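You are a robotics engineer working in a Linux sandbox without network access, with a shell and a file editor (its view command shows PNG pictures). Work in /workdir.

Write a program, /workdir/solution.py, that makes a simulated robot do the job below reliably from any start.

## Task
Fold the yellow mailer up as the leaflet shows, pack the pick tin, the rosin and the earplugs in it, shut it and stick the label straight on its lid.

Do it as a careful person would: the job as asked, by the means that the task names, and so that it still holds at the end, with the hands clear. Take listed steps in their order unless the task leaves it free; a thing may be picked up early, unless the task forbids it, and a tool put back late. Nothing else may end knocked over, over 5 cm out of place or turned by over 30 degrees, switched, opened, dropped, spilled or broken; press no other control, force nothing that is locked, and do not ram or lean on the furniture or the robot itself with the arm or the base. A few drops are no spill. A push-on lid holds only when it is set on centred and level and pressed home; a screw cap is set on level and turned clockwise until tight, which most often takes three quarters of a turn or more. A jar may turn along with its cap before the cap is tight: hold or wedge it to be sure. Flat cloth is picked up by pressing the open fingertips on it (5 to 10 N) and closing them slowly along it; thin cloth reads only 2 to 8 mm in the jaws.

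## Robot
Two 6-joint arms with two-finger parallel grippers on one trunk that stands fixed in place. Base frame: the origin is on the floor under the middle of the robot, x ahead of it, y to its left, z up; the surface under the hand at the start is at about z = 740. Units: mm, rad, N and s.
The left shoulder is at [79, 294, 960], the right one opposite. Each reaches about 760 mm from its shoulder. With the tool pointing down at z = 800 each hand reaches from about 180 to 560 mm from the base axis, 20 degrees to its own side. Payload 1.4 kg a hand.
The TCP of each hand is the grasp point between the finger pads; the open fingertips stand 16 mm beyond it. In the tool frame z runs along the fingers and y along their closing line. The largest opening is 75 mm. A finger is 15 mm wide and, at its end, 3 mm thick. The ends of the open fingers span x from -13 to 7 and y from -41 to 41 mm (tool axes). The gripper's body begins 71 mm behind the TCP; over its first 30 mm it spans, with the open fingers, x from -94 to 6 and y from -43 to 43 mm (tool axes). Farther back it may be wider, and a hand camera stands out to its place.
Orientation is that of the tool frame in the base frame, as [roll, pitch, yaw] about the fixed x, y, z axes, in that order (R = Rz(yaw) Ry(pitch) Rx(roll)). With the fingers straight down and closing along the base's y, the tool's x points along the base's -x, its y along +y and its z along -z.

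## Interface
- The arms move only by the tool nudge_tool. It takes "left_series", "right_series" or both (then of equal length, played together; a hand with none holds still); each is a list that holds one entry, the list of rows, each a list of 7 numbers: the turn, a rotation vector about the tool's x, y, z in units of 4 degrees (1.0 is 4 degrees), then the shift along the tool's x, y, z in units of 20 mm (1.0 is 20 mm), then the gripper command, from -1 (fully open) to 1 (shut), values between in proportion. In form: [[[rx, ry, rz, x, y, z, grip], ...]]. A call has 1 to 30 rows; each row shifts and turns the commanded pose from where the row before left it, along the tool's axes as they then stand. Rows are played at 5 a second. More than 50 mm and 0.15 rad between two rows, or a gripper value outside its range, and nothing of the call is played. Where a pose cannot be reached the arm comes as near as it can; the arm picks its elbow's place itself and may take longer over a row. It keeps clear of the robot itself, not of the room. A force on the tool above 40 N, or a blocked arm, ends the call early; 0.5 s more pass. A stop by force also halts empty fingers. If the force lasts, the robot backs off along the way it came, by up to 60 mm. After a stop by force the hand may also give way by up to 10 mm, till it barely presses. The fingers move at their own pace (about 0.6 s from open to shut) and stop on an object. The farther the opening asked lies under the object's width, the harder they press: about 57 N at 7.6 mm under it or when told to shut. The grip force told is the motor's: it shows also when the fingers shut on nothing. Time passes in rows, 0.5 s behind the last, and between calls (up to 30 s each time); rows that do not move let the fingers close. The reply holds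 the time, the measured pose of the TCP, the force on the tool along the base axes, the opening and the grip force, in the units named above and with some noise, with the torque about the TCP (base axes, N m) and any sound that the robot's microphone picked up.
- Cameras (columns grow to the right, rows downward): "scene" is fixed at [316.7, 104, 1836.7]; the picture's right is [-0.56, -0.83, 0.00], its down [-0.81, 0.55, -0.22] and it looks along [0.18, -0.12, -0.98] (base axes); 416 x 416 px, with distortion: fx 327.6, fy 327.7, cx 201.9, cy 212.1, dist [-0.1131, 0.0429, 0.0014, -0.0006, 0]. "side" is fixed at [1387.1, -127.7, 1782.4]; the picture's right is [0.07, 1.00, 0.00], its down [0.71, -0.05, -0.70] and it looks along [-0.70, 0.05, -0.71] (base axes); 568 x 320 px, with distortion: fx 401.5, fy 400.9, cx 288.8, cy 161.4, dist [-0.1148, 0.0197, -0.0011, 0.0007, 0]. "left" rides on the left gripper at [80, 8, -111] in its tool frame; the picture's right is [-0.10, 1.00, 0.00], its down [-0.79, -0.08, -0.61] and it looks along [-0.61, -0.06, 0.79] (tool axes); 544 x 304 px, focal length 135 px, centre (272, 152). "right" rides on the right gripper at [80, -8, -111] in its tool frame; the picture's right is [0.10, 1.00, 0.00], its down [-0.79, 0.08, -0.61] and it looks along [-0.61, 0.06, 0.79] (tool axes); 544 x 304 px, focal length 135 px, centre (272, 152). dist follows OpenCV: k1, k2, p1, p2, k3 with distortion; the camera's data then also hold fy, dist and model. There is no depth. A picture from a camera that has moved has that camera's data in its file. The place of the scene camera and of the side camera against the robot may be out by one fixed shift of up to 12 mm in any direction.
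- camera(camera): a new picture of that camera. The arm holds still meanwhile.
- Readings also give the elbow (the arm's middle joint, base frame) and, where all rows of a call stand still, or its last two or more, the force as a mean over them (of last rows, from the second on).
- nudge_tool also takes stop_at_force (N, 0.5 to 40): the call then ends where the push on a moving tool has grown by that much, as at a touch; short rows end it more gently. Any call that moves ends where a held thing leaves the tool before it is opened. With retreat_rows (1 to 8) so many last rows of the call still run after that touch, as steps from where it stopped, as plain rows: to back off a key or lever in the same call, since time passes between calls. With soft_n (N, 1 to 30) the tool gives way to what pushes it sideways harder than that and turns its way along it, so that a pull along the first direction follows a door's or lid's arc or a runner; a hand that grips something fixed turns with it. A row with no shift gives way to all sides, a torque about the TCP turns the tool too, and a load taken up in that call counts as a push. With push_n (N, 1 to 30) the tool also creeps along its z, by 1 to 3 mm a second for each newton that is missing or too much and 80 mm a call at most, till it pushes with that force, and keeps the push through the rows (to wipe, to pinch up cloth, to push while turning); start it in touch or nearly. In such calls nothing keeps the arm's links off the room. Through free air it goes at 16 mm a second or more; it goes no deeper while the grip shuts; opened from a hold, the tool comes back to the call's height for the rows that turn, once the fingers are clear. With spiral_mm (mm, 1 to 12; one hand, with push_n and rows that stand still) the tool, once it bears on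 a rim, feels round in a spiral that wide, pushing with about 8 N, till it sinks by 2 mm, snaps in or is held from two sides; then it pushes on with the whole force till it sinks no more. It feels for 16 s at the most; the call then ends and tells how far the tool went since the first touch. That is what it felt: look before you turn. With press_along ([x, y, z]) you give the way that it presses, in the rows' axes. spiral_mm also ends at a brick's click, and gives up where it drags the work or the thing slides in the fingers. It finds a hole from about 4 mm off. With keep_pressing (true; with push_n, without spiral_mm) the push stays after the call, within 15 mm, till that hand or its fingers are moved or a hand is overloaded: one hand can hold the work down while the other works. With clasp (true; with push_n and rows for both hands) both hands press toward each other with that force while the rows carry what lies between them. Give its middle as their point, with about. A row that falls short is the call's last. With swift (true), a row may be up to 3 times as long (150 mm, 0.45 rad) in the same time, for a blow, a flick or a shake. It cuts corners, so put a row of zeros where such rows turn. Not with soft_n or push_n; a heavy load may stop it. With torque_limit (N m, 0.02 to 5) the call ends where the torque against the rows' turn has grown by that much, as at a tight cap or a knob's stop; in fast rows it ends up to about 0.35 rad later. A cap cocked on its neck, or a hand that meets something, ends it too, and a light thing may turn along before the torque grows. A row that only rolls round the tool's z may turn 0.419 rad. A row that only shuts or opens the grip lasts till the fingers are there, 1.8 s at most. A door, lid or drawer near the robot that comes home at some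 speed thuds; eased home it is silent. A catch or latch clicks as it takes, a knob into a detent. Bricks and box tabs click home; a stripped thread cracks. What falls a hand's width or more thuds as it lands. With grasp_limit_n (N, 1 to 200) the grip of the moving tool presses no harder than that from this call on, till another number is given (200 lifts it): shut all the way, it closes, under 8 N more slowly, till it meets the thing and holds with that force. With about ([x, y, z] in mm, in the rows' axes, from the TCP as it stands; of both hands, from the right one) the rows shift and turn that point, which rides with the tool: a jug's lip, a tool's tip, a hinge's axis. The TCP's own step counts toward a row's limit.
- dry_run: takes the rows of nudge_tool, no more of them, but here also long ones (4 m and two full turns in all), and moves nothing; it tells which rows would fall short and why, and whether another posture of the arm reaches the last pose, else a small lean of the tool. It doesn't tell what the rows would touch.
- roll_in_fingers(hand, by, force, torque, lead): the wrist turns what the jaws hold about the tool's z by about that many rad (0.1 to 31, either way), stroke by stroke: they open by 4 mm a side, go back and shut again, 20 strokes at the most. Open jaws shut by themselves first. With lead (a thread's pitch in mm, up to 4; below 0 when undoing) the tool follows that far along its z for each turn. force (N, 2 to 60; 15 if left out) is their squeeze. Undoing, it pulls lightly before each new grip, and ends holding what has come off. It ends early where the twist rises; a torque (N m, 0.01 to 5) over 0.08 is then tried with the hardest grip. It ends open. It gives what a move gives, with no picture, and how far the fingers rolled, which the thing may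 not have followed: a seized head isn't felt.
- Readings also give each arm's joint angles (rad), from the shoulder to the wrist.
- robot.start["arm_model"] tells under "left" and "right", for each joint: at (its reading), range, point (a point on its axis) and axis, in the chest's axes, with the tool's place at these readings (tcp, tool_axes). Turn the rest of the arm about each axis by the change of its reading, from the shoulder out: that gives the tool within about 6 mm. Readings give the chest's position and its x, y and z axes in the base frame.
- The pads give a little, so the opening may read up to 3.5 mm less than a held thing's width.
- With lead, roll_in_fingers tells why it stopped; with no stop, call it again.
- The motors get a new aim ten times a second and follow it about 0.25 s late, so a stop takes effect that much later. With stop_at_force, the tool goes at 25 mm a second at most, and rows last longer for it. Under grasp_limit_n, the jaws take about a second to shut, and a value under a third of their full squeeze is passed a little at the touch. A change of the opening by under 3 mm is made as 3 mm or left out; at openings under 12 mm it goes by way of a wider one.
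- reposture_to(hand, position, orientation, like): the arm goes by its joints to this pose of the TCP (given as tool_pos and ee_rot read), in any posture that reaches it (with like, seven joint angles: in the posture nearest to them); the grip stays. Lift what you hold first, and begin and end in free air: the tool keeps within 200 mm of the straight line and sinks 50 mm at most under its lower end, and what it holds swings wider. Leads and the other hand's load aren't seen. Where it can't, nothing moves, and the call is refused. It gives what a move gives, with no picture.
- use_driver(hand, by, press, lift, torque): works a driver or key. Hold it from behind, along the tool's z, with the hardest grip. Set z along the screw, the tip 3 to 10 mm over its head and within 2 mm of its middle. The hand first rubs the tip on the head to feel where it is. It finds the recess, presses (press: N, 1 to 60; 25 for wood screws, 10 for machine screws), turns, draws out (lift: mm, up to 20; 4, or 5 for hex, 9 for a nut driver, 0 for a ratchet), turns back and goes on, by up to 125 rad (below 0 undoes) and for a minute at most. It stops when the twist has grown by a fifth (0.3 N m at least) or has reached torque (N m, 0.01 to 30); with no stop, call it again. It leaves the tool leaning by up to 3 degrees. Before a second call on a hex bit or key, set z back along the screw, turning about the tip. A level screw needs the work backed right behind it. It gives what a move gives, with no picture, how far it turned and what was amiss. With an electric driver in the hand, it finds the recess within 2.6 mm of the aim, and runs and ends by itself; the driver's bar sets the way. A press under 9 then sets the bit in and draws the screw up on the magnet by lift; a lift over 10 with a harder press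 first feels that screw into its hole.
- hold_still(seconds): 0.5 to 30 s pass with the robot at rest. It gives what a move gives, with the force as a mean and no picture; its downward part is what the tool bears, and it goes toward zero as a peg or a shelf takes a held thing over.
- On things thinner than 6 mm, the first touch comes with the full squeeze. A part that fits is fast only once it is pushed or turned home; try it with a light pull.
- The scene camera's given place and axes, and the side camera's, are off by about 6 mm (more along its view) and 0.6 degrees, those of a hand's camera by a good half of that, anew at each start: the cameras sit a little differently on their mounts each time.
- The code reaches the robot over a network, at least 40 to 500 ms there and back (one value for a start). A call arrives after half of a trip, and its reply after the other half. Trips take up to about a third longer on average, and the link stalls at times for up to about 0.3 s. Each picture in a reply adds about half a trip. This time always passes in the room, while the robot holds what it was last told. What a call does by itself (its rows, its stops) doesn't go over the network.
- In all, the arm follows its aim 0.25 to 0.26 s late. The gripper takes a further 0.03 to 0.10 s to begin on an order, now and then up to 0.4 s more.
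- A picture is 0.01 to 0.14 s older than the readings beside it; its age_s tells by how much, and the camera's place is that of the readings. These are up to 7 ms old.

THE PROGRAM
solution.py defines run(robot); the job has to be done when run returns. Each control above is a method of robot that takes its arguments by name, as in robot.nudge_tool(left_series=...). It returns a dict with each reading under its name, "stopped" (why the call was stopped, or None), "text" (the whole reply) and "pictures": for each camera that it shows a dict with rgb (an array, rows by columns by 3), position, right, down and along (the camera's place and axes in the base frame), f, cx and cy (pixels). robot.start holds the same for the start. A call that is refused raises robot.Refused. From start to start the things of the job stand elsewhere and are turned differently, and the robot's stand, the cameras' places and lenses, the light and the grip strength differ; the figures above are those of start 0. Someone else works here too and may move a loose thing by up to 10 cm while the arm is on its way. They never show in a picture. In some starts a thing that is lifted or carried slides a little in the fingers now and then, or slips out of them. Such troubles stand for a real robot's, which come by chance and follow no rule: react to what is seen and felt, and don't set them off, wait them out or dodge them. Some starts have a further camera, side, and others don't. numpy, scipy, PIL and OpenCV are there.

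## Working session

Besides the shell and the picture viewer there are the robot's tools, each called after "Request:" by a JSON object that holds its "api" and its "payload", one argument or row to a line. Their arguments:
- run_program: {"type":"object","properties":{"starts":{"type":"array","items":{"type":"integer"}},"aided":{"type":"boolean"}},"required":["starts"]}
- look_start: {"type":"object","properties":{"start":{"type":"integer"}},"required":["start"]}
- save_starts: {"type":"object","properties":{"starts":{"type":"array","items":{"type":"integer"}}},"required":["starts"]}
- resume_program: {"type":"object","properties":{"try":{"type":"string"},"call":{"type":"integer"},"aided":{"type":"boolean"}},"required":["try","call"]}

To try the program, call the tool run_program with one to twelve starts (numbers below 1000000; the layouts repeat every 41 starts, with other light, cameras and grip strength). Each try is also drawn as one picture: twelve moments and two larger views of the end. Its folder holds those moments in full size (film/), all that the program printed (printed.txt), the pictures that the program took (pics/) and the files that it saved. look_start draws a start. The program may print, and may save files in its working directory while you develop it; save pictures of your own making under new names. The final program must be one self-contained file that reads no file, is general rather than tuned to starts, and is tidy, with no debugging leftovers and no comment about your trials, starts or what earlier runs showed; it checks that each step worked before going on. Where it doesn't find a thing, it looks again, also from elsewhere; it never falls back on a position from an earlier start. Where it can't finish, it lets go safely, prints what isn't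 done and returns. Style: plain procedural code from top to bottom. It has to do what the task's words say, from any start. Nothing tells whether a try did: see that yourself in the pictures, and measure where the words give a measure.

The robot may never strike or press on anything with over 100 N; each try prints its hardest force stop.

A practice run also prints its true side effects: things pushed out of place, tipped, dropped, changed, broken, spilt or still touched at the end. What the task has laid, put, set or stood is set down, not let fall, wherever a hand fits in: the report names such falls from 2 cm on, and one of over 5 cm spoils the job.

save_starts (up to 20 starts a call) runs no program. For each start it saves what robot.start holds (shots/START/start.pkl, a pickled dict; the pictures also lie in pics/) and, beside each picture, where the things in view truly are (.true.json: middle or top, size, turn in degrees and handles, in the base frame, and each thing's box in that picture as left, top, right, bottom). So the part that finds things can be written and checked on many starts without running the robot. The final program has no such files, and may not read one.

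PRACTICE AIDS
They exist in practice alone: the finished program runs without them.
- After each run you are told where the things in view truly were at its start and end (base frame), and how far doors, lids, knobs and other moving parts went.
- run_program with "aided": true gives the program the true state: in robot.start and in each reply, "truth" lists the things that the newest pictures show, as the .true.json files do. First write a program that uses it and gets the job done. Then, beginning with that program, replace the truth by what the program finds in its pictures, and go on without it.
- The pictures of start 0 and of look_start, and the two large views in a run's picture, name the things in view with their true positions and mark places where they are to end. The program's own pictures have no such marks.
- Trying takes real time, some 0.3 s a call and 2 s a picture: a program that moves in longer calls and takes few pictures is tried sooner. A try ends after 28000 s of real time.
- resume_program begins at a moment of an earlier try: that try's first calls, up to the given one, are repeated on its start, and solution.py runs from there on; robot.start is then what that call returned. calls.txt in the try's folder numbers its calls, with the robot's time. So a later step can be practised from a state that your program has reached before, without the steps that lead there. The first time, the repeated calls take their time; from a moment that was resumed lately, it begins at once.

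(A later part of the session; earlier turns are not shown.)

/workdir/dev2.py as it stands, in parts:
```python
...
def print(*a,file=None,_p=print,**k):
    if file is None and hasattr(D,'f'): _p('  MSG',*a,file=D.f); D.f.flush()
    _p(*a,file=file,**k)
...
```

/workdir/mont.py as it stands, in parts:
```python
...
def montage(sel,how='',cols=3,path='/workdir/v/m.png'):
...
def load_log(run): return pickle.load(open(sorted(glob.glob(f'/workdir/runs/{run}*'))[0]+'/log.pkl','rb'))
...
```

```bash
cd /workdir && cat src/20_vision.py
```

```text
# ---------------------------------------------------------------- the mailer
# Its frame: origin on the table under the middle of the bottom, x toward the lid, y to the left.

CARD = 3.0
DEPTH, WIDTH, HEIGHT = 59.0, 103.4, 74.0    # from the middle to the bottom's creases; height of a wall
TOP = HEIGHT + 1                            # of the shut lid

Panel = namedtuple('Panel', 'parent crease outward outline')


def mirrored(half):
    return half + [(x, -y) for x, y in reversed(half)]


def cut_blank():
    """The panels of the flat blank, each after the one that it hangs on."""
    panels = {
        'bottom': Panel(None, None, None, mirrored([(-DEPTH, WIDTH), (DEPTH, WIDTH)])),
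        'front': Panel('bottom', (-DEPTH, 0), (-1, 0), mirrored([(-132.5, 11), (-132.5, 100), (-DEPTH, 100)])),
        'back': Panel('bottom', (DEPTH, 0), (1, 0), mirrored([(DEPTH, 100), (132.7, 100)])),
        'lid': Panel('back', (132.7, 0), (1, 0), mirrored([(132.7, 92), (248.3, 92)])),
        'tuck': Panel('lid', (248.3, 0), (1, 0), mirrored([(248.3, 87), (296, 87), (310, 81), (315, 68)]))}
    ear = [(62, 100), (62, 151), (66, 155), (115, 155), (128.5, 131), (131, 100)]
    wing = [(137, 92), (139.5, 108), (149, 125), (165, 142), (184, 156), (219, 156), (241, 92)]
    for hand, side in SIDE.items():
        for name, parent, outline in (
                ('front ear', 'front', [(-x, y) for x, y in ear]), ('back ear', 'back', ear), ('wing', 'lid', wing),
                ('outer', 'bottom', [(-60, WIDTH), (-60, 177.4), (60, 177.4), (60, WIDTH)]),
                ('rim', hand + ' outer', [(-58, 177.4), (-58, 184.1), (58, 184.1), (58, 177.4)]),
                ('inner', hand + ' rim', [(-56, 184.1), (-53.5, 257), (53.5, 257), (56, 184.1)])):
            outline = [(x, side * y) for x, y in outline]
            panels[f'{hand} {name}'] = Panel(parent, (0, outline[0][1]), (0, side), outline)
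    return panels


PANELS = cut_blank()
CREASES = list(PANELS)[1:]
SWINGS = {'inner': (0, 181), 'wing': (-24, 111), 'tuck': (0, 151)}     # others swing from 0 to 110


def flat_mailer(x, y, yaw):
    return {'x': x, 'y': y, 'yaw': yaw, **dict.fromkeys(CREASES, 0.0)}


def unfold(mailer):
    """For each panel, the turn and shift that take its place in the blank to its place in the room."""
    frames = {'bottom': (rot_z(mailer['yaw']), vec(mailer['x'], mailer['y'], TABLE + CARD / 2))}
    for name in CREASES:
        panel = PANELS[name]
        rot, shift = frames[panel.parent]
        bend = turn((panel.outward[1], -panel.outward[0], 0), np.radians(mailer[name]))
        pivot = vec(*panel.crease, 0)
        frames[name] = rot @ bend, shift + rot @ (pivot - bend @ pivot)
    return frames


def on_panel(name, x, y, z=0, mailer=None):
    """The place in the room of a point of the blank; z is its height over the card's middle."""
    rot, shift = unfold(mailer or S.mailer)[name]
    return shift + rot @ (x, y, z)


def edge_samples():
    """Points along the panels' edges: panel number, place in the blank, direction out of the panel."""
    numbers, points, normals = [], [], []
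    for number, panel in enumerate(PANELS.values()):
        corners = np.array(panel.outline, float)
        for start, end in zip(corners, np.roll(corners, -1, axis=0)):
            length = np.linalg.norm(end - start)
            normal = vec(end[1] - start[1], start[0] - end[0]) / length
            normal *= np.sign(normal @ (start - corners.mean(axis=0)))
            count = int(length / 6) if length > 12 and abs(start[0] + 132.5) + abs(length - 22) > 1 else 0
            for share in (np.arange(count) + 0.5) / max(count, 1):
                numbers.append(number)
                points.append([*(start + share * (end - start)), 0])
                normals.append([*normal, 0])
    return np.array(numbers), np.array(points), np.array(normals)


EDGE_PANEL, EDGE_POINT, EDGE_NORMAL = edge_samples()


def placed(mailer, numbers, points):
    rots, shifts = map(np.array, zip(*unfold(mailer).values()))
    return np.einsum('nij,nj->ni', rots[numbers], points) + shifts[numbers]


def card_hits(mailer, origin, targets):
    """For rays from origin through the targets, the share of the way at which each panel is met."""
    hits = np.full((len(PANELS), len(targets)), np.inf)
    for number, (name, (rot, shift)) in enumerate(unfold(mailer).items()):
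        start, way = (origin - shift) @ rot, (targets - origin) @ rot
        share = -start[2] / np.where(np.abs(way[:, 2]) < 1e-9, 1e-9, way[:, 2])
        corners = np.array(PANELS[name].outline, float)
        sides = np.roll(corners, -1, axis=0) - corners
        offsets = (start[:2] + share[:, None] * way[:, :2])[:, None] - corners
        cross = sides[:, 0] * offsets[..., 1] - sides[:, 1] * offsets[..., 0]
        inside = ((cross >= 0).all(axis=1) | (cross <= 0).all(axis=1)) & (share > 0)
        hits[number, inside] = share[inside]
    return hits


# ---------------------------------------------------------------- pictures

def develop(camera, picture):
    """A picture with its camera's data, maps of brightness and yellow, and votes for card (1) or against (-1)."""
    view = SimpleNamespace(camera=camera, rgb=picture['rgb'].astype(np.float32), lens=picture.get('dist'),
                           focus=vec(picture['f'], picture.get('fy', picture['f'])),
                           centre=vec(picture['cx'], picture['cy']))
    axes = np.array([picture['right'], picture['down'], picture['along']]).T
    view.place, view.axes = np.array(picture['position']), Rotation.from_matrix(axes).as_matrix()
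    if camera in HANDS:
        tcp, rot = read_pose(camera)
        view.joints, view.seat = read_joints(camera), (rot.T @ (view.place - tcp), rot.T @ view.axes)
        view.place, view.axes = camera_pose(view, S.arm[camera].offset, S.arm[camera].mount)
    red, green, blue = np.moveaxis(view.rgb, 2, 0)
    view.bright, view.chroma = (red + green) / 2, (red + green) / 2 - blue
    view.yellow = (view.chroma > 0.5 * view.bright + 5) & (green > 0.55 * red) & (green < 1.1 * red)
    red, green, blue = np.moveaxis(cv2.blur(view.rgb, (3, 3)), 2, 0)
    view.yellow |= (blue < green * (0.25 + view.bright / 700) - 1) & (green > np.maximum(7, 0.33 * red)) & (green < 1.1 * red)
    view.free = ~behind_arms(view) | view.yellow
    view.votes = np.where(view.yellow, 1, -1.0 * view.free * np.clip(view.bright / 60, 0.3, 1))
    return view


def behind_arms(view):
    """The pixels in which an arm may be."""
    mask = np.zeros(view.bright.shape, np.uint8)
    for hand in HANDS:
        centres, radii = balls_at(hand, read_joints(hand) + S.arm[hand].offset)
        for centre, radius in zip(centres[0], radii + 3):
            sight = centre - view.place
            if sight @ view.axes[:, 2] > radius + 10:
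                across = radius * unit(np.cross(sight, view.axes[:, 1] + 0.01))
                ring = [centre + turn(unit(sight), angle) @ across for angle in np.arange(0, 6.2, 0.7)]
                cv2.fillConvexPoly(mask, project(view, np.array(ring)).astype(np.int32), 1)
    return mask > 0


def camera_pose(view, offset, mount):
    tcp, rot, _ = forward(view.camera, view.joints + offset)
    return tcp + rot @ (view.seat[0] + mount[:3]), rot @ from_vector(mount[3:]) @ view.seat[1]


def snap(camera):
    return develop(camera, S.robot.camera(camera=camera)['pictures'][camera])


def project(view, points, pose=None):
    place, axes = pose or (view.place, view.axes)
    local = (points - place) @ axes
    flat = local[..., :2] / np.maximum(local[..., 2:], 1e-3)
    if view.lens is not None:
        square = np.minimum((flat ** 2).sum(axis=-1, keepdims=True), 1.5)
        flat = flat * (1 + view.lens[0] * square + view.lens[1] * square ** 2)
    return (flat * view.focus + view.centre).clip(-5000, 5000)


def sample(image, pixels):
    return map_coordinates(image, [pixels[..., 1], pixels[..., 0]], output=np.float32, order=1, cval=np.nan)


def peak(strength, steps, reach):
    """For each line of samples, where its strongest edge lies, and how strong it is."""
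    best = (strength / (1 + (steps / reach) ** 2)).argmax(axis=1)
    weight = strength ** 2 * (np.abs(np.arange(len(steps)) - best[:, None]) <= 2)
    return (weight * steps).sum(axis=1) / (weight.sum(axis=1) + 1e-9), strength[np.arange(len(best)), best]


def least_squares(residual, start, spread, scale, rounds=4):
    """Robust fit of parameters that are known to lie near zero by about spread; also gives their doubt."""
    values = start
    for _ in range(rounds):
        miss = residual(values)
        slope = np.array([residual(values + step) - miss for step in np.diag(spread * 1e-3)]).T * 1e3
        weight = 1 / (1 + (miss / scale) ** 2) / scale ** 2
        normal = slope.T @ (slope * weight[:, None]) + np.eye(len(values))
        values = values - spread * np.linalg.solve(normal, slope.T @ (weight * miss) + values / spread)
    return values, spread * np.sqrt(np.diag(np.linalg.inv(normal)))


def outline_in(view, mailer, pose=None):
    """The mailer's visible edge points: their numbers, places in the blank, pixels, outward directions
    in the picture, and whether more card lies behind them."""
    place, axes = pose or (view.place, view.axes)
    middle = placed(mailer, EDGE_PANEL, EDGE_POINT)
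    out, up = (placed(mailer, EDGE_PANEL, EDGE_POINT + way) - middle for way in (EDGE_NORMAL, UP))
    along = np.cross(out, up)
    across = unit(np.cross(along, middle - place))
    across *= np.sign((across * out).sum(axis=1))[:, None]
    lift = np.sign(((place - middle) * up).sum(axis=1))[:, None] * CARD / 2
    points = middle + up * lift
    pixels = project(view, points, pose)
    tangent = unit(project(view, points + along, pose) - pixels)
    normal = project(view, points + across, pose) - pixels
    normal = unit(normal - tangent * (normal * tangent).sum(axis=1)[:, None])
    distance = np.linalg.norm(points - place, axis=1)
    hidden = (card_hits(mailer, place, points) < 1 - 6 / distance).any(axis=0)
    beyond = card_hits(mailer, place, points + across * (2 + distance[:, None] / 100))
    rots, shifts = (np.array(part)[beyond.argmin(axis=0)] for part in zip(*unfold(mailer).values()))
    backed = np.isfinite(beyond.min(axis=0))
    joined = backed & (np.abs(((points - shifts) * rots[:, :, 2]).sum(axis=1)) < 10)
    keep = ~hidden & ~joined & ((points - place) @ axes[:, 2] > 20) & (sample(view.free, pixels) > 0.5)
    return EDGE_PANEL[keep], (EDGE_POINT + UP * lift)[keep], pixels[keep], normal[keep], backed[keep]


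def match_outline(view, mailer, reach, pose=None):
    """Find the mailer's edges within reach pixels of where they are expected: the silhouette by the end of
    the yellow and, from near by, edges in front of more card by the change of shade."""
    numbers, points, pixels, normals, backed = outline_in(view, mailer, pose)
    steps = np.arange(-reach - 2, reach + 3.1, 0.5)
    lines = pixels[:, None] + normals[:, None] * steps[:, None]
    chroma, bright = sample(view.chroma, lines), sample(view.bright, lines)
    yellow = sample(view.yellow, lines) > 0.5
    border = yellow[:, :-10] & ~yellow[:, 10:] & (sample(view.free, lines) > 0.5)[:, 7:-3]
    fall = np.nan_to_num(chroma[:, 3:-7] - chroma[:, 5:-5]).clip(0)
    shade = np.nan_to_num(np.abs(bright[:, 3:-7] - bright[:, 5:-5])) * (reach < 5)
    shift, strength = peak(np.where(backed[:, None], shade * (yellow[:, :-10] & yellow[:, 10:]), fall * border),
                           steps[4:-6], reach)
    good = strength > 8
    return numbers[good], points[good], (pixels + normals * shift[:, None])[good], normals[good]


def fit_camera(view, mailer):
    """Where the camera must be for its picture to show this mailer; None if it does not."""
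    def moved(change):
        return view.place + change[:3], from_vector(change[3:]) @ view.axes

    def residual(change):
        return ((project(view, points, moved(change)) - pixels) * normals).sum(axis=1)

    change = np.zeros(6)
    for reach in (20, 12, 7, 4, 2.5):
        numbers, points, pixels, normals = match_outline(view, mailer, reach, moved(change))
        if len(points) < 50:
            return None
        points = placed(mailer, numbers, points)
        change, _ = least_squares(residual, change, vec(30, 30, 30, 0.1, 0.1, 0.1), reach / 4)
    return moved(change) if np.median(np.abs(residual(change))) < 0.6 else None


def top_view(view, image, height, step):
    """An image laid out on the plane at this height: rows along x from 0, columns along y from -700."""
    x, y = np.meshgrid(np.arange(0, 900, step), np.arange(-700, 700, step), indexing='ij')
    return sample(image, project(view, np.dstack([x, y, np.full(x.shape, height)])))


def best_place(votes, step, outlines, yaws, border):
    """Where in a top view a shape has most votes for it and most against in the border around it.
    outlines gives its polygons for a yaw. Gives the score, up to 1, and x, y and yaw."""
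    best = (-1, 0, 0, 0)
    for yaw in yaws:
        polygons = outlines(yaw)
        half = int((max(np.abs(polygon).max() for polygon in polygons) + border) / step) + 2
        shape = np.zeros((2 * half + 1, 2 * half + 1), np.float32)
        for polygon in polygons:
            cv2.fillPoly(shape, [np.round(polygon[:, 1::-1] / step + half).astype(np.int32)], 1)
        pattern = 2 * shape - cv2.dilate(shape, np.ones((2 * border // step + 1,) * 2))
        padded = cv2.copyMakeBorder(votes.astype(np.float32), half, half, half, half, cv2.BORDER_CONSTANT)
        _, score, _, (column, row) = cv2.minMaxLoc(cv2.matchTemplate(padded, pattern, cv2.TM_CCORR))
        best = max(best, (score / np.abs(pattern).sum(), row * step, column * step - 700, yaw))
    return best


def find_blank(views):
    """The rough place of the flat blank, and how well it fits there."""
    def outlines(yaw):
        return [np.array(panel.outline) @ rot_z(yaw)[:2, :2].T for panel in PANELS.values()]

    votes = sum(np.nan_to_num(top_view(view, view.votes, TABLE, 5)) for view in views)
    score, *place = best_place(np.sign(votes), 5, outlines, range(-180, 180, 3), 25)
    return score, flat_mailer(*place)


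def fit_arms(views, mailer):
    """Find the joints' zero errors and the cameras' seats from views of the flat blank.
    Gives the blank's place and the share of the views that agree."""
    def residual(values):
        shift, misses = vec(*values[24:26], 0), []
        for view, (place, axes) in seen:
            own = values[:12] if view.camera == 'left' else values[12:24]
            model, facing = camera_pose(view, own[:6], own[6:])
            place, axes = middle + shift + rot_z(values[26]) @ (place - middle), rot_z(values[26]) @ axes
            misses += [place - model + 170 * (axes - facing)[:, 2], 250 * to_vector(axes @ facing.T)]
        return np.concatenate(misses)

    middle = vec(mailer['x'], mailer['y'], 0)
    seen = [(view, pose) for view in views if (pose := fit_camera(view, mailer))]
    if min(sum(view.camera == hand for view, _ in seen) for hand in HANDS) < 4:
        return mailer, 0
    own = [0.02, 0.015, 0.015, 0.03, 0.03, 0.03, 2, 2, 2, 0.007, 0.007, 0.007]
    values, spread = np.zeros(27), vec(*own, *own, 30, 30, 5)
    for scale in (20, 5, 1.5):
        values, _ = least_squares(residual, values, spread, scale, rounds=2)
    for hand, own in zip(HANDS, (values[:12], values[12:24])):
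        S.arm[hand].goal = S.arm[hand].goal + own[:6] - S.arm[hand].offset
        S.arm[hand].offset, S.arm[hand].mount = own[:6], own[6:]
    agree = np.mean(np.abs(residual(values)).reshape(-1, 6).max(axis=1) < 6)
    return flat_mailer(*(vec(mailer['x'], mailer['y'], mailer['yaw']) + values[24:])), agree


def search_place(views, mailer):
    """The mailer moved to where its silhouette has most yellow inside and least outside."""
    start = best = vec(mailer['x'], mailer['y'], mailer['yaw'])
    for step, count in ((20, 6), (6, 3)):
        mailer = {**mailer, **dict(zip(('x', 'y', 'yaw'), best))}
        shifts, turns = np.arange(-count, count + 1) * step, np.arange(-count, count + 1) * step / 4
        places = best + np.array(list(itertools.product(shifts, shifts, turns)))
        scores = -np.linalg.norm((places - start) * (1, 1, 3), axis=1) / 3000
        for view in views:
            numbers, points, _, normals, backed = (part[::3] for part in outline_in(view, mailer))
            local = placed({**mailer, 'x': 0, 'y': 0, 'yaw': 0}, numbers, points)
            points = np.tile([local @ rot_z(best[2] + angle).T for angle in turns], (len(shifts) ** 2, 1, 1))
            pixels = project(view, points + (places * (1, 1, 0))[:, None])
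            votes = np.pad(cv2.GaussianBlur(view.votes, (0, 0), step / 5), 1)
            for side in (-1, 1):
                at = (pixels + side * step / 3 * normals + 1.5).astype(int).clip(0, np.array(votes.shape[::-1]) - 1)
                scores += votes[at[..., 1], at[..., 0]] @ np.where(backed, 0.5, -side) / 400
        best = places[scores.argmax()]
    return {**mailer, **dict(zip(('x', 'y', 'yaw'), best))}


def misfits(view, states):
    """For each state of the mailer, how many pixels do not fit it: yellow ones beside the card, others
    on it, and ones of another shade than the rest of their panel. Only where the states differ is looked."""
    points = np.array([placed(state, EDGE_PANEL, EDGE_POINT) for state in states])
    moving = np.ptp(points, axis=0).max(axis=1) > 1
    region = np.zeros(view.bright.shape, np.uint8)
    cv2.fillConvexPoly(region, cv2.convexHull(project(view, points[:, moving]).reshape(-1, 2).astype(np.int32)), 1)
    rows, columns = np.nonzero(cv2.dilate(region, np.ones((9, 9))) & view.free & (view.bright > 30))
    stride = len(rows) // 1200 + 1
    rows, columns = rows[::stride], columns[::stride]
    rays = np.column_stack([(np.column_stack([columns, rows]) - view.centre) / view.focus, np.ones(len(rows))])
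    yellow, shade, counts = view.yellow[rows, columns], np.log(view.bright[rows, columns]), []
    for state in states:
        hits = card_hits(state, view.place, view.place + rays @ view.axes.T)
        panels = np.where(np.isfinite(hits.min(axis=0)), hits.argmin(axis=0), -1)
        counts.append(np.sum((panels >= 0) != yellow, dtype=float))
        for panel in np.unique(panels[yellow & (panels >= 0)]):
            own = shade[yellow & (panels == panel)]
            counts[-1] += (np.abs(own - np.median(own)) / 0.3).clip(0, 1).sum()
    return stride * np.array(counts)


def bent(mailer, name, angle):
    """The mailer with a crease at this angle. An inner wall shares a sharp bend with its rim."""
    if name.endswith('inner'):
        rim = 0.69 * max(0, angle - 50)
        return {**mailer, name: angle - rim, name.replace('inner', 'rim'): rim}
    return {**mailer, name: angle}


def search_creases(views, mailer, names):
    """The mailer with these creases at the angles that fit the views best."""
    for name in names:
        states = [bent(mailer, name, angle) for angle in range(*SWINGS.get(name.split()[-1], (0, 111)), 6)]
        if name.endswith('outer'):
            states = [bent(state, name.replace('outer', 'inner'), angle)
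                      for state in states[:17:2] for angle in range(0, 181, 20)]
        costs = sum(misfits(view, [mailer] + states) for view in views)
        mailer = states[costs[1:].argmin()] if costs[1:].min() < costs[0] - 20 else mailer
    return mailer


def refine(views, mailer, creases):
    """Fit the mailer's place and these creases to the edges in the views; each camera may be a little askew."""
    def changed(values):
        return {**mailer, **{name: mailer[name] + value for name, value in zip(names, values)}}

    def poses(values):
        askew = values[len(names):].reshape(-1, 3)
        return [(view.place, from_vector(vector) @ view.axes) for view, vector in zip(views, askew)]

    def residual(values):
        return np.concatenate([
            ((project(view, placed(changed(values), numbers, points), pose) - pixels) * normals).sum(axis=1)
            for view, pose, (numbers, points, pixels, normals) in zip(views, poses(values), matches)])

    names = ['x', 'y', 'yaw', *creases]
    spread = vec(8, 8, 3, *[4] * len(creases), *[0.001] * 3 * len(views))
    values = np.zeros(len(spread))
    for reach in (8, 4, 2.5):
        matches = [match_outline(view, changed(values), reach, pose) for view, pose in zip(views, poses(values))]
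        values, _ = least_squares(residual, values, spread, max(1, reach / 3), rounds=2)
    return changed(values)


def agreement(views, mailer):
    """The share of the mailer's silhouette that is seen where it should be."""
    seen = expected = 0
    for view in views:
        _, _, pixels, normals, backed = outline_in(view, mailer)
        inside, outside = (sample(view.votes, pixels + side * 3 * normals) for side in (-1, 1))
        seen, expected = seen + np.sum(~backed & (inside > 0) & (outside <= 0)), expected + np.sum(~backed)
    return seen / (expected + 20)


def track(views, mailer, changed):
    """The mailer as the views show it. changed names the creases that may be far from what is expected."""
    mailer = refine(views, search_place(views, mailer), ())
    for _ in range(3):
        before, mailer = mailer, search_creases(views, mailer, changed)
        if mailer is before:
            break
        mailer = refine(views, search_place(views, mailer), ())
    loose = [name for name in (*changed, 'front', 'back') if abs(mailer[name]) > 10] + ['lid'] * int(mailer['back'] > 30)
    return refine(views, mailer, list(dict.fromkeys(loose)))
```

```bash
cd /workdir && cat o2.py tr.py mont.py; python o2.py 085 shut_box 8 2 10 12 | cut -c1-260
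```

```text
"""o2.py run from-stage [starts]: compact log (only changes of the true state)"""
import sys,glob,re
for d in sorted(glob.glob(f'/workdir/runs/{sys.argv[1]}_*')):
    s=d.split('start')[-1]
    if sys.argv[3:] and s not in sys.argv[3:]: continue
    L=open(d+'/out.txt').read().split('\n'); on=sys.argv[2]=='-'; prev={}; out=[]; last=None
    for l in L:
        if 'stage '+sys.argv[2] in l: on=True
        if l.startswith(('   T','   V')):
            a,_,b=l[5:].partition('|'); pose,*ks=a.split(); cur={re.match(r'[a-zA-Z]+',k)[0]:float(re.search(r'-?[\d.]+',k)[0]) for k in ks}
            l=pose+' '+' '.join(f'{k}{cur.get(k,0):.0f}' for k in {**prev,**cur} if abs(cur.get(k,0)-prev.get(k,0))>3); prev=cur
            l+=' ['+' '.join(x for x in b.split() if not x.startswith('LW+1'))+']'
        elif l.startswith('=='):
            if 'stage' in l: continue
            w=l.split(); name=' '.join(x for x in w[4:] if x not in('the','in','folding','wall','raising')); l='\n'*(name!=last)+f'@{w[1]} '+name*(name!=last); last=name
        elif 'saw ' in l and sys.argv[2] not in('-','pack_items'): continue
        else: l=re.sub(r'\(the readings.*|approached as far as the arm can: |the commanded pose is now the measured one','',l.strip()).replace('attempt:','a').replace("['heard: ",'').replace("']",'')[:210]
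        if l.startswith('MSG') and out and out[-1].startswith('!'): continue
        if on or l.startswith(('FAILED','end')): out.append(l)
    print('##',s,' '.join(out))
"""tr.py run a b [creases]: per-call trace (tip in the true mailer's frame, miss to goal, force)"""
exec(open('/workdir/dev2.py').read())
T,S.arm=pickle.load(open(rundir(sys.argv[1])+'/trace.pkl','rb')); a,b=map(int,sys.argv[2:4]); prev=None
I=lambda v:','.join(str(int(round(x))) for x in v)
for e in T:
    if a<=e['n']<=b:
        m=e['m']; R=rot_z(-m['yaw']); o=vec(m['x'],m['y'],TABLE); out=[str(e['n']),'>'.join(e['st'].split('>')[1:3] or [e['st']])[:30].ljust(30),f"({m['x']:.0f},{m['y']:.0f},{m['yaw']:.0f})"+(f"t{e['tilt']}" if e['tilt'] else '')+(f"z{e['z']-741:.0f}" if e['z']>742 else '')]
        out+=[f'{AB(k)}{m[k]:.0f}' for k in CREASES if (abs(m[k]-prev['m'][k])>1.5 if prev else abs(m[k])>3)]
        for h in HANDS:
            d=e[h]
            if prev is None or np.abs(d['q']-prev[h]['q']).max()>.002 or abs(d['o']-prev[h]['o'])>1:
                t,r,_=forward(h,d['q']); g,gr,_=forward(h,d['goal']); p=t+r@TIP
                out.append(f"| {h[0]} {I(R@(p-o))} e{I(R@(p-g-gr@TIP))} r{np.degrees(np.linalg.norm(to_vector(r@gr.T))):.0f} F{I(-R@d['f'])} o{d['o']:.0f}")
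        print(*out,file=sys.stdout); prev=e
"""mont.py run sel [t|m|v]: montage; sel = slice of the log or call numbers; overlay: truth, model before, vision"""
exec(open('/workdir/dev2.py').read())
def montage(sel,how='',cols=3,path='/workdir/v/m.png'):
    Ts=[]
    for e in sel:
        S.reading=e['reading']; S.arm=e['arm']; v=develop(e['cam'],e['pic']); im=(255*(e['pic']['rgb']/255)**.75).astype('u1').copy(); M=np.float32([[1,0,0],[0,1,0]])
        if e['cam'] in('side','scene'):
            m=e['mailer'] or dict(x=380,y=0); u=project(v,vec(m['x']+20,m['y'],800)); k=2.2*400/v.focus[0]*np.linalg.norm(v.place-(380,0,800))/1200
            M=np.float32([[k,0,272-k*u[0]],[0,k,152-k*u[1]]]); im=cv2.warpAffine(im,M,(544,304),flags=cv2.INTER_CUBIC)
        if how and e['mailer']:
            m=e['fit'] if how=='v' else true_mailer(e['truth'],e['off'],e['mailer']) if how=='t' else e['mailer']
            for u in outline_in(v,m)[2]@M[:,:2].T+M[:,2]:
                if 0<=u[0]<543 and 0<=u[1]<303: im[int(round(u[1])),int(round(u[0]))]=(0,0,255)
        cv2.putText(im,f"{e['n']} {e['cam']} {e['tag']}",(3,15),0,.5,(0,255,255)); Ts.append(im)
    n=cols if len(Ts)>4 or len(Ts)==3 else min(2,len(Ts))
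    while len(Ts)%n: Ts.append(Ts[0]*0)
    cv2.imwrite(path,np.vstack([np.hstack(Ts[i:i+n]) for i in range(0,len(Ts),n)])[...,::-1])
def load_log(run): return pickle.load(open(sorted(glob.glob(f'/workdir/runs/{run}*'))[0]+'/log.pkl','rb'))
if sys.argv[0].endswith('mont.py'):
    L=load_log(sys.argv[1]); a=sys.argv[2]
    montage(eval('L['+a+']') if ':' in a else [e for e in L if str(e['n']) in a.split(',')],(sys.argv+[''])[3])
## 10 
@606 left wing (399,0,3.9) LW98 [0.7 LFE-14 LBE+14 LR+9 LI-8 RR-12] 
@627 right wing (398,-1,3.9) RW97 [0.7 LFE-14 LBE+14 LR+9 LI-8 RR-12] 
@648 shutting lid MSG shutting the lid: the tuck flap has slipped (438,-12,6.9) lid73 tuck103 [0.7 x+3 lid+36 tuck-25 LFE-14 LBE+14 LR+9 LI-8 RR-12] rosin [12.0, 31.0, 11.0] yaw -1.0 tilt 0; earplugs [16.0, -29.0, 28.0] yaw -2.0 tilt 0; pick tin [8.0, -34.0, 1
@695 sticking label on (375,-33,25.9) lid91 tuck88 [0.8 x+4 lid+23 tuck-11 LFE-14 LBE+14 LR+9 LI-8 RR-12] (375,-33,24.9)  [0.8 x+3 lid+25 tuck-11 LFE-14 LBE+14 LR+9 LI-8 RR-12] rosin [13.0, 29.0, 11.0] yaw -1.0 tilt 0; earplugs [17.0, -31.0, 28.0] yaw -1.0 til
## 12 
@604 left wing (389,28,0.1) LW93 [0.8 front-13 LI-7] 
@624 right wing (386,29,0.1) RW94 [0.8 front-12 LI-7] 
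@642 shutting lid (381,21,5.1) lid91 tuck88 [0.9 lid-6 tuck+8 LI-7] rosin [14.0, 40.0, 11.0] yaw -3.0 tilt 0; earplugs [15.0, -21.0, 28.0] yaw 0.0 tilt 0; pick tin [3.0, -29.0, 11.0] yaw 1.0 tilt 0; label [-68.0, -382.0, 75.0] yaw -18.0 tilt 0 
@688 sticking label on (382,-25,24.1)  [0.9 tuck+8 LI-7] (381,-25,23.1)  [0.9 tuck+6 LI-7] rosin [13.0, 40.0, 11.0] yaw -2.0 tilt 0; earplugs [16.0, -20.0, 28.0] yaw 1.0 tilt 0; pick tin [4.0, -29.0, 11.0] yaw 2.0 tilt 0; label [3.0, -24.0, 77.0] yaw 0.0 tilt 
## 2 
@581 left wing (395,19,6.0) LW95 [0.9 RI-10] 
@600 right wing (395,18,6.0) RW91 [0.9 RI-10] 
@620 shutting lid MSG shutting the lid: the tuck flap has slipped (421,9,7.0) lid72 tuck103 [0.9 x+3 tuck-7 RI-10] @668  (421,9,7.0) lid91 tuck88 [0.9 x+3 lid-6 tuck+7 RI-10] rosin [4.0, 33.0, 11.0] yaw 0.0 tilt 0; earplugs [11.0, -27.0, 28.0] yaw -1.0 tilt 0;
@679 sticking label on (381,-28,27.0)  [0.9 tuck+7 RI-10] (381,-28,27.0)  [0.9 tuck+8 RI-10] rosin [4.0, 33.0, 11.0] yaw 0.0 tilt 0; earplugs [11.0, -27.0, 28.0] yaw -1.0 tilt 0; pick tin [1.0, -33.0, 11.0] yaw 0.0 tilt 0; label [-2.0, -25.0, 75.0] yaw 0.0 til
## 8 
@665 left wing (401,-0,3.0) LW93 [0.8 LBE-8 RI-7] 
@686 right wing (400,-0,3.0) RW91 [0.8 LBE-8 RI-7] 
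@707 shutting lid (388,-3,6.0) lid91 tuck88 [0.9 y+4 lid-6 tuck+8 LBE-8 RR+6 RI-7] rosin [10.0, 34.0, 11.0] yaw -1.0 tilt 0; earplugs [8.0, -22.0, 28.0] yaw -2.0 tilt 0; pick tin [8.0, -30.0, 11.0] yaw 1.0 tilt 0; label [32.0, -542.0, 75.0] yaw 11.0 tilt 0 
@755 sticking label on (385,-28,24.0)  [0.9 y+3 tuck+8 LBE-8 RR+6 RI-7] (386,-30,23.0) lid80 tuck98 [0.9 y+4 LBE-8 RR+6 RI-7] rosin [11.0, 34.0, 11.0] yaw -1.0 tilt 0; earplugs [8.0, -22.0, 28.0] yaw -2.0 tilt 0; pick tin [8.0, -31.0, 11.0] yaw 1.0 tilt 0; lab
```

```bash
cd /workdir && python tr.py 085_start8 707 800 | cut -c1-210; python tr.py 085_start12 642 688 | cut -c1-210
```

```text
708 shut_lid:96>fold_tuck:64       (400,-0,3) front89 back90 LFE90 LBE90 LW93 LO90 LR85 LI94 RFE90 RBE90 RW91 RO90 RR84 RI96 | l 10,215,158 e-1,-2,-2 r1 F-1,0,0 o75 | r 61,-108,244 e0,1,-4 r1 F4,-2,-1 o45
709 shut_lid:96>fold_tuck:64       (400,-0,3) | r 60,-96,241 e-1,0,-5 r1 F-2,2,0 o45
710 shut_lid:96>fold_tuck:64       (400,-0,3) | r 58,-97,247 e-2,0,1 r1 F-2,1,0 o45
711 shut_lid:96>fold_tuck:64       (400,-0,3) | l 10,215,157 e-2,-2,-3 r1 F-2,0,0 o75
712 shut_lid:96>fold_tuck:64       (400,-0,3) | r 58,-97,247 e-2,-1,2 r1 F-2,2,1 o45
713 shut_lid:96>fold_tuck:64       (400,-0,3) | l 10,215,158 e-1,-2,-2 r1 F-2,0,0 o75 | r 58,-59,236 e-2,0,-1 r1 F-3,0,1 o45
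714 shut_lid:96>fold_tuck:64       (400,-0,3) | r 58,-59,235 e-2,0,-2 r1 F-2,1,0 o2
715 shut_lid:96>fold_tuck:65       (399,-1,3) lid4 tuck9 | r 40,-59,233 e-2,0,-3 r3 F-1,1,-3 o2
716 shut_lid:96>fold_tuck:65       (399,-1,4) lid7 tuck24 | r 20,-59,227 e-4,0,-2 r3 F-1,0,-4 o2
717 shut_lid:96>fold_tuck:65       (398,-1,4) tuck41 | r 8,-60,217 e-3,-1,-3 r2 F1,1,-6 o2
718 shut_lid:96>fold_tuck:65       (398,-1,4) tuck59 | r 0,-60,205 e0,-1,-2 r2 F1,1,-5 o2
719 shut_lid:96>fold_tuck:65       (399,-1,4) lid10 tuck75 | r -10,-59,191 e-2,0,-1 r1 F0,1,-6 o2
720 shut_lid:96>fold_tuck:65       (399,-1,4) tuck93 | r -10,-59,175 e-1,-1,-2 r1 F1,-1,-5 o2
721 shut_lid:96>fold_tuck:65       (399,-1,4) | r -10,-60,175 e0,-1,-2 r1 F1,1,-3 o2
722 shut_lid:96>fold_tuck:65       (399,-1,4) | r -10,-60,175 e0,-1,-2 r1 F1,0,-5 o2
724 shut_lid:96>fold_tuck:68       (399,-1,4) | l 20,6,210 e-1,1,-7 r1 F2,-2,1 o75 | r -10,-60,175 e0,-1,-2 r1 F1,0,-4 o2
725 shut_lid:96>fold_tuck:69       (399,-1,4) | l 24,6,187 e-1,1,-6 r1 F0,0,-1 o75
726 shut_lid:96>fold_tuck:70       (399,-1,4) | l 24,6,187 e-1,1,-6 r1 F1,-1,2 o75
727 shut_lid:96>fold_tuck:70       (399,-1,4) | l 26,5,195 e1,-1,2 r0 F-1,0,1 o75
728 shut_lid:96>fold_tuck:71       (399,-1,4) | l 21,5,183 e3,-1,-2 r1 F-1,0,-4 o55 | r -11,-59,174 e-1,-1,-3 r0 F0,1,-3 o3
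730 shut_lid:96>fold_tuck:73       (402,-1,4) lid12 | l 18,6,183 e4,0,-2 r1 F0,0,-3 o55 | r -15,-58,181 e-2,0,1 r1 F2,1,-2 o21
731 shut_lid:96>fold_tuck:74       (402,-1,4) | l 18,6,183 e3,0,-2 r1 F0,0,-3 o55 | r -29,-116,176 e-3,1,0 r0 F-1,-1,2 o21
732 shut_lid:96>fold_tuck:75       (402,-1,4) | l 18,6,182 e4,0,-2 r1 F-1,0,-3 o55 | r -22,-210,160 e-2,0,0 r1 F1,2,1 o75
734 shut_lid:96>fold_tuck:77       (402,-1,4) lid10 tuck101 | l 16,10,176 e1,4,-7 r1 F1,0,-3 o55 | r -22,-210,161 e-1,0,1 r1 F0,0,1 o75
735 shut_lid:96>fold_tuck:77       (402,-1,4) tuck112 | l 16,11,163 e0,5,-15 r2 F2,0,-4 o55
736 shut_lid:96>fold_tuck:77       (402,-1,4) tuck117 | l 17,11,161 e1,5,-13 r2 F0,0,-3 o50 | r -22,-210,161 e-2,0,1 r1 F1,2,2 o75
737 shut_lid:96>fold_tuck:77       (402,-1,4) tuck123 | l 18,11,156 e1,5,-12 r2 F1,-1,-5 o46 | r -22,-210,161 e-2,1,1 r1 F1,0,1 o75
738 shut_lid:96>fold_tuck:77       (400,-1,5) lid9 tuck134 | l 25,11,151 e5,5,-12 r2 F-1,0,-4 o42 | r -23,-210,161 e-1,1,1 r1 F0,0,1 o75
739 shut_lid:96>fold_tuck:77       (400,-1,5) | l 24,10,150 e4,5,-13 r2 F0,1,-4 o42
741 shut_lid:97                    (394,-2,5) lid44 tuck139 | l -9,4,113 e11,0,9 r3 F0,-2,-6 o42 | r -17,-209,162 e-1,1,2 r1 F1,0,1 o75
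742 shut_lid:99                    (394,-2,5) lid50 | l -12,3,107 e10,-1,10 r3 F0,-1,-5 o42
743 shut_lid:99                    (394,-2,5) lid55 | l -14,3,100 e8,-1,8 r3 F2,-2,-6 o42 | r -17,-209,162 e-1,1,2 r1 F-1,0,0 o75
744 shut_lid:99                    (394,-2,5) lid60 tuck137 | l -16,4,95 e5,-1,4 r2 F1,-1,-5 o42 | r -17,-209,162 e-1,1,2 r1 F0,0,1 o75
746 shut_lid:104                   (388,-3,6) lid65 tuck106 | l -29,4,99 e11,-1,0 r2 F0,-1,-3 o74
748 shut_lid:107                   (388,-3,6) lid91 tuck88 | l -45,5,73 e-1,0,-4 r0 F0,0,-13 o74 | r -14,-208,163 e0,2,3 r1 F0,0,1 o75
749 shut_lid:109                   (388,-3,6) | l -45,5,73 e-1,0,-4 r0 F0,0,-13 o74
750 shut_lid:110                   (388,-3,6) | l -7,4,134 e0,-1,-3 r0 F0,0,1 o74 | r -13,-208,164 e0,2,4 r1 F0,0,1 o75
751 attempt:79><lambda             (388,-3,6) | l 31,216,159 e2,-1,-1 r0 F0,0,1 o74
752 attempt:79><lambda             (388,-3,6) | l 31,216,159 e2,-1,-1 r0 F1,0,1 o74 | r -19,-209,160 e-3,1,0 r1 F-2,-1,1 o75
756 stick_label:65>put_at:175      (388,-3,6) | l -1,84,106 e-1,2,-3 r1 F3,-1,-1 o0
757 stick_label:65>put_at:175      (388,-3,6) | l -1,84,106 e0,1,-3 r1 F2,-1,0 o0 | r -1,-73,106 e-2,0,-3 r1 F1,0,0 o0
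758 stick_label:65>put_at:175      (388,-3,6) | l -3,83,81 e-2,0,-3 r1 F0,0,-1 o0 | r -5,-73,81 e-6,0,-3 r1 F1,0,-1 o0
759 stick_label:65>put_at:175      (388,-3,6) | l -2,84,76 e-2,1,2 r1 F0,-2,-10 o0 | r -6,-75,75 e-7,-1,1 r1 F0,2,-10 o0
760 stick_label:65>put_at:175      (388,-3,6) | l -4,82,77 e3,5,-2 r0 F-3,-3,-7 o0 | r -4,-78,75 e-8,0,-3 r2 F4,-2,-8 o0
761 stick_label:65>put_at:175      (389,-7,8) | l -6,82,77 e5,5,-2 r1 F-4,-3,-7 o0 | r -4,-79,75 e-7,0,-3 r1 F5,-2,-7 o0
762 stick_label:65>put_at:175      (388,-16,14) | l -5,82,76 e2,2,-2 r0 F-5,-2,-5 o0 | r -5,-78,74 e-4,-3,-3 r1 F5,-1,-7 o0
763 stick_label:65>put_at:175      (389,-22,19) | l -6,82,77 e0,0,-2 r0 F-2,-3,-6 o0 | r -4,-78,75 e0,-4,-2 r0 F4,-1,-6 o0
764 stick_label:65>put_at:175      (386,-28,23) | l -6,83,77 e-4,0,-1 r1 F-4,1,-6 o0 | r -4,-77,75 e0,-4,-3 r0 F5,-2,-5 o0
765 stick_label:65>put_at:175      (385,-28,24) | l -5,82,77 e3,4,-2 r1 F-5,-1,-7 o0 | r -4,-79,75 e-1,-1,-2 r0 F4,-1,-6 o0
766 stick_label:65>put_at:175      (385,-28,24) | l -8,79,77 e0,1,-1 r1 F-4,-2,-4 o0 | r -3,-79,75 e-1,-1,-3 r0 F5,-2,-6 o0
767 stick_label:65>put_at:175      (385,-28,24) | l -8,79,77 e0,0,-2 r1 F-1,1,-1 o0 | r -4,-77,77 e-1,1,-1 r1 F-1,0,-2 o0
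768 stick_label:65>put_at:175      (385,-28,24) | l -7,79,114 e1,0,0 r1 F1,1,1 o0 | r -5,-78,112 e-2,1,0 r1 F2,0,0 o0
769 stick_label:65>put_at:176      (385,-28,24) | l 83,198,158 e1,1,-2 r1 F-1,2,-1 o75 | r -5,-78,113 e-2,1,0 r1 F1,-1,1 o0
770 stick_label:65>put_at:176      (385,-28,24) | l 82,197,158 e1,1,-2 r1 F-1,1,0 o75 | r -92,-197,159 e0,-1,-1 r1 F-2,1,-1 o75
774 stick_label:66>peel_label:21   (385,-28,24) | l 83,198,159 e1,1,-1 r0 F-1,2,0 o75 | r -131,-503,185 e1,0,-1 r1 F2,-4,1 o75
776 stick_label:66>peel_label:22   (385,-28,24) | l 82,198,158 e0,1,-2 r1 F-1,1,0 o75 | r -184,-500,103 e-1,0,-1 r1 F-1,3,1 o42
778 stick_label:66>peel_label:24   (385,-28,24) | r -154,-504,70 e0,0,0 r1 F1,-3,-1 o42
779 stick_label:66>peel_label:26   (385,-28,24) | r -130,-505,97 e1,1,-2 r1 F0,-1,1 o42
780 stick_label:66>peel_label:27   (385,-28,24) | r -131,-507,99 e0,-1,0 r1 F0,1,0 o42
781 stick_label:66>peel_label:28   (385,-28,24) | l 82,199,158 e1,2,-2 r1 F-1,1,0 o75 | r -148,-506,88 e-2,-2,2 r1 F0,0,0 o0
782 stick_label:66>peel_label:30   (385,-28,24) | l 82,199,158 e0,2,-2 r1 F0,1,1 o75 | r -122,-507,174 e1,0,-1 r1 F0,0,2 o0
784 stick_label:67>lay_label:46    (385,-28,24) | l 82,199,158 e1,2,-2 r1 F-1,1,0 o75 | r -4,-17,175 e-3,0,0 r0 F-3,0,0 o0
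785 stick_label:67>lay_label:47    (385,-28,24) | r -6,-17,140 e-5,1,-5 r1 F-1,0,-1 o0
786 stick_label:67>lay_label:48    (385,-28,24) | r -3,-18,143 e-3,-1,-3 r1 F1,1,0 o0
787 stick_label:67>lay_label:48    (385,-28,24) | r -1,-17,146 e0,0,0 r0 F0,0,1 o0
789 stick_label:67>lay_label:50    (385,-27,23) lid90 tuck90 | l 78,200,158 e0,3,-2 r1 F0,1,0 o75 | r -26,-18,88 e0,1,1 r1 F0,1,-3 o0
791 stick_label:67>lay_label:53    (385,-27,23) | l 29,-9,109 e-1,1,-5 r1 F1,-3,0 o0
792 stick_label:67>lay_label:53    (385,-27,23) | l 28,-9,84 e-2,0,-4 r1 F0,0,-2 o0 | r -27,-18,88 e-1,1,1 r1 F0,2,-2 o0
793 stick_label:67>lay_label:53    (385,-28,23) lid91 tuck88 | l 28,-6,80 e-3,2,1 r1 F2,-6,-19 o0 | r -27,-18,85 e-1,0,-1 r0 F-3,-1,1 o0
794 stick_label:67>lay_label:54    (385,-28,23) | l 27,-7,80 e-3,2,1 r1 F2,-5,-19 o0 | r -22,-19,88 e-5,-1,-6 r1 F1,0,1 o24
795 stick_label:67>lay_label:55    (385,-28,23) | r -78,-18,95 e-2,0,0 r1 F-2,-1,0 o24
796 stick_label:67>lay_label:56    (385,-28,23) | r -85,-195,157 e-2,1,-3 r1 F2,-1,1 o24
797 stick_label:67>lay_label:57    (386,-30,23) | l 28,-9,83 e1,-5,5 r1 F-1,0,-1 o0
798 stick_label:67>lay_label:57    (386,-30,23) lid80 tuck98 | l 27,-7,109 e0,-2,-4 r0 F0,0,1 o0
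799 stick_label:67>lay_label:59    (386,-30,23) | l 2,-20,107 e0,-1,-5 r1 F1,-4,0 o0 | r -84,-193,157 e-2,0,-3 r1 F2,-2,0 o24
800 stick_label:67>lay_label:59    (386,-30,23) lid86 tuck94 | l 2,-20,88 e-1,-1,0 r0 F0,-1,-2 o0
643 shut_lid:96>fold_tuck:64       (386,29,0) front89 back90 LFE90 LBE90 LW93 LO90 LR87 LI92 RFE90 RBE90 RW94 RO90 RR87 RI93 | l 0,216,160 e-2,0,0 r0 F-1,0,-1 o75 | r 61,-108,245 e0,2,-3 r0 F0,0,0 o45
644 shut_lid:96>fold_tuck:64       (386,29,0) | r 61,-97,244 e0,2,-1 r0 F3,1,0 o45
645 shut_lid:96>fold_tuck:64       (386,29,0) | r 64,-98,249 e2,0,4 r1 F0,0,0 o45
646 shut_lid:96>fold_tuck:64       (386,29,0) | l 1,216,161 e-2,0,1 r0 F-1,0,0 o75 | r 59,-98,244 e-3,1,-1 r0 F-1,0,-1 o45
647 shut_lid:96>fold_tuck:64       (386,29,0) | r 59,-97,241 e-2,1,-4 r1 F2,0,-1 o45
648 shut_lid:96>fold_tuck:64       (386,29,0) | r 62,-61,238 e1,0,0 r0 F2,0,-1 o45
649 shut_lid:96>fold_tuck:64       (382,23,5) | r 62,-60,235 e2,1,-3 r0 F1,1,0 o2
650 shut_lid:96>fold_tuck:65       (382,24,4) lid4 tuck10 | l 18,220,160 e-3,0,0 r0 F-1,0,0 o75 | r 41,-59,232 e-2,0,-3 r2 F-2,2,-4 o2
651 shut_lid:96>fold_tuck:65       (387,26,2) lid7 tuck24 | r 23,-61,227 e-1,-2,-3 r3 F0,1,-4 o2
652 shut_lid:96>fold_tuck:65       (388,26,2) tuck43 | r 10,-62,217 e1,-2,-2 r1 F2,1,-6 o2
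653 shut_lid:96>fold_tuck:65       (386,25,2) tuck60 | r 1,-59,204 e2,-2,-2 r1 F1,0,-6 o2
654 shut_lid:96>fold_tuck:65       (387,26,3) lid11 tuck75 | r -9,-60,190 e0,-1,-2 r1 F1,0,-5 o2
655 shut_lid:96>fold_tuck:65       (388,25,4)t1z3 lid14 tuck90 | r -15,-56,177 e-1,1,0 r1 F1,0,-4 o2
656 shut_lid:96>fold_tuck:65       (388,25,4)t1z3
657 shut_lid:96>fold_tuck:65       (388,25,4)t1z3 | l 12,218,160 e-3,-1,0 r0 F-2,0,0 o75 | r -15,-56,177 e-1,1,0 r1 F0,1,-5 o2
659 shut_lid:96>fold_tuck:68       (388,25,4)t1z3 | l 25,7,219 e0,1,1 r0 F1,0,0 o75 | r -15,-56,177 e-1,1,0 r1 F0,-1,-4 o2
660 shut_lid:96>fold_tuck:69       (388,25,4)t1z3 | l 29,6,191 e-1,0,-2 r0 F0,0,-1 o75
661 shut_lid:96>fold_tuck:71       (388,25,4)t1z3 | l 20,8,182 e-1,2,-3 r0 F-2,0,-3 o55 | r -15,-56,176 e-1,1,-1 r0 F0,0,-4 o2
663 shut_lid:96>fold_tuck:73       (392,26,4) lid9 tuck93 RW98 | l 18,7,182 e-1,2,-3 r1 F-1,1,-3 o55 | r -11,-59,181 e-2,0,2 r1 F2,0,-2 o22
664 shut_lid:96>fold_tuck:74       (392,26,4) RW94 | r -22,-117,176 e-2,1,-1 r0 F-1,-1,2 o22
665 shut_lid:96>fold_tuck:75       (392,26,4) | l 18,7,182 e0,2,-3 r1 F-1,0,-3 o55 | r -16,-210,160 e1,1,0 r0 F-1,1,2 o75
667 shut_lid:96>fold_tuck:77       (392,26,4) tuck96 | l 18,9,179 e0,4,-3 r1 F1,0,-3 o55 | r -16,-210,162 e1,1,2 r1 F-2,1,1 o75
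668 shut_lid:96>fold_tuck:77       (392,26,4) tuck105 | l 19,10,169 e-1,5,-9 r2 F1,1,-3 o55
669 shut_lid:96>fold_tuck:77       (392,26,4) lid11 tuck110 | l 19,10,165 e0,5,-8 r2 F0,-1,-4 o50
670 shut_lid:96>fold_tuck:77       (392,26,4) tuck117 | l 20,10,160 e0,5,-8 r2 F-1,1,-4 o46
671 shut_lid:96>fold_tuck:77       (391,26,4) tuck127 | l 24,9,155 e2,4,-8 r2 F0,1,-4 o41 | r -16,-210,163 e1,1,3 r0 F1,0,0 o75
672 shut_lid:96>fold_tuck:77       (391,26,4) | l 24,9,154 e1,4,-9 r2 F0,0,-3 o41
674 shut_lid:97                    (386,21,4) lid46 tuck135 | l -12,4,114 e8,-2,9 r2 F0,-1,-5 o41 | r -11,-206,163 e2,1,3 r1 F1,1,1 o75
675 shut_lid:99                    (386,21,4) lid53 | l -16,4,105 e6,-2,8 r2 F-1,-1,-5 o41
676 shut_lid:99                    (386,21,4) lid57 | l -18,4,99 e5,-2,8 r2 F-1,-1,-4 o41
677 shut_lid:99                    (386,21,4) lid61 | l -20,4,96 e3,-2,4 r2 F0,0,-4 o41
679 shut_lid:104                   (381,21,5) tuck107 | l -31,3,101 e11,1,3 r2 F-1,-1,-3 o75 | r -8,-205,164 e2,1,4 r1 F0,0,1 o75
681 shut_lid:107                   (381,21,5) lid91 tuck88 | l -51,7,72 e-6,4,-5 r2 F0,0,-12 o74
682 shut_lid:109                   (381,21,5) | l -52,7,72 e-7,4,-5 r2 F0,0,-12 o74 | r -9,-205,164 e2,1,4 r1 F0,0,1 o75
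683 shut_lid:110                   (381,21,5) | l -7,0,140 e2,-2,3 r1 F2,-1,1 o74
684 attempt:79><lambda             (381,21,5) | l 25,213,162 e2,-2,2 r1 F-1,0,1 o74
685 attempt:79><lambda             (381,21,5) | r -16,-214,160 e-1,0,0 r0 F-3,-1,-1 o75
```

```bash
cd /workdir && python o2.py 085 pack_items 3 | cut -c1-600; python - <<'E'
import sys; sys.argv=['x']
exec(open('mont.py').read())
L=load_log('085_start3')
print([(e['n'],e['cam'],e['by']) for e in L[-14:]])
montage(L[-9:])
E
```

```text
## 3 
@528 packing pick tin saw pick tin [318.0, 358.0] yaw -53 err [-7.8, 1.2] 0.4 (398,-1,3.0)  [0.8 RI-9] in box pick tin [3.1, -27.1, 11.0] tilt 0 seen True 
@557 packing rosin saw rosin [533.0, 359.0] yaw 24 err [-3.3, 3.1] -0.4 (399,-1,3.0)  [0.7 RI-9] in box rosin [3.2, 33.9, 11.0] tilt 0 seen True 
@584 packing earplugs saw earplugs [432.0, 357.0] yaw -79 err [-4.3, 3.1] -0.6 MSG packing the earplugs: the earplugs is not in the fingers (399,-1,3.0)  [0.8 RI-9] @610  FAILED GiveUp('the earplugs was not found') pack_items:37>achieve:78>achieve:90>a79>marked:77><lambda>:37>pack:97>pick_up:61>seek_item:61>seek:73>seek:56 end call 622 t 1227 real 2567 cpu 48 
[(583, 'right', 'observe'), (584, 'scene', 'observe'), (586, 'left', 'look'), (591, 'left', 'pick_up'), (602, 'left', 'pack'), (608, 'left', 'observe'), (609, 'right', 'observe'), (610, 'scene', 'observe'), (612, 'left', 'look'), (614, 'left', 'look'), (616, 'left', 'look'), (618, 'left', 'look'), (620, 'left', 'look'), (622, 'left', 'look')]
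```

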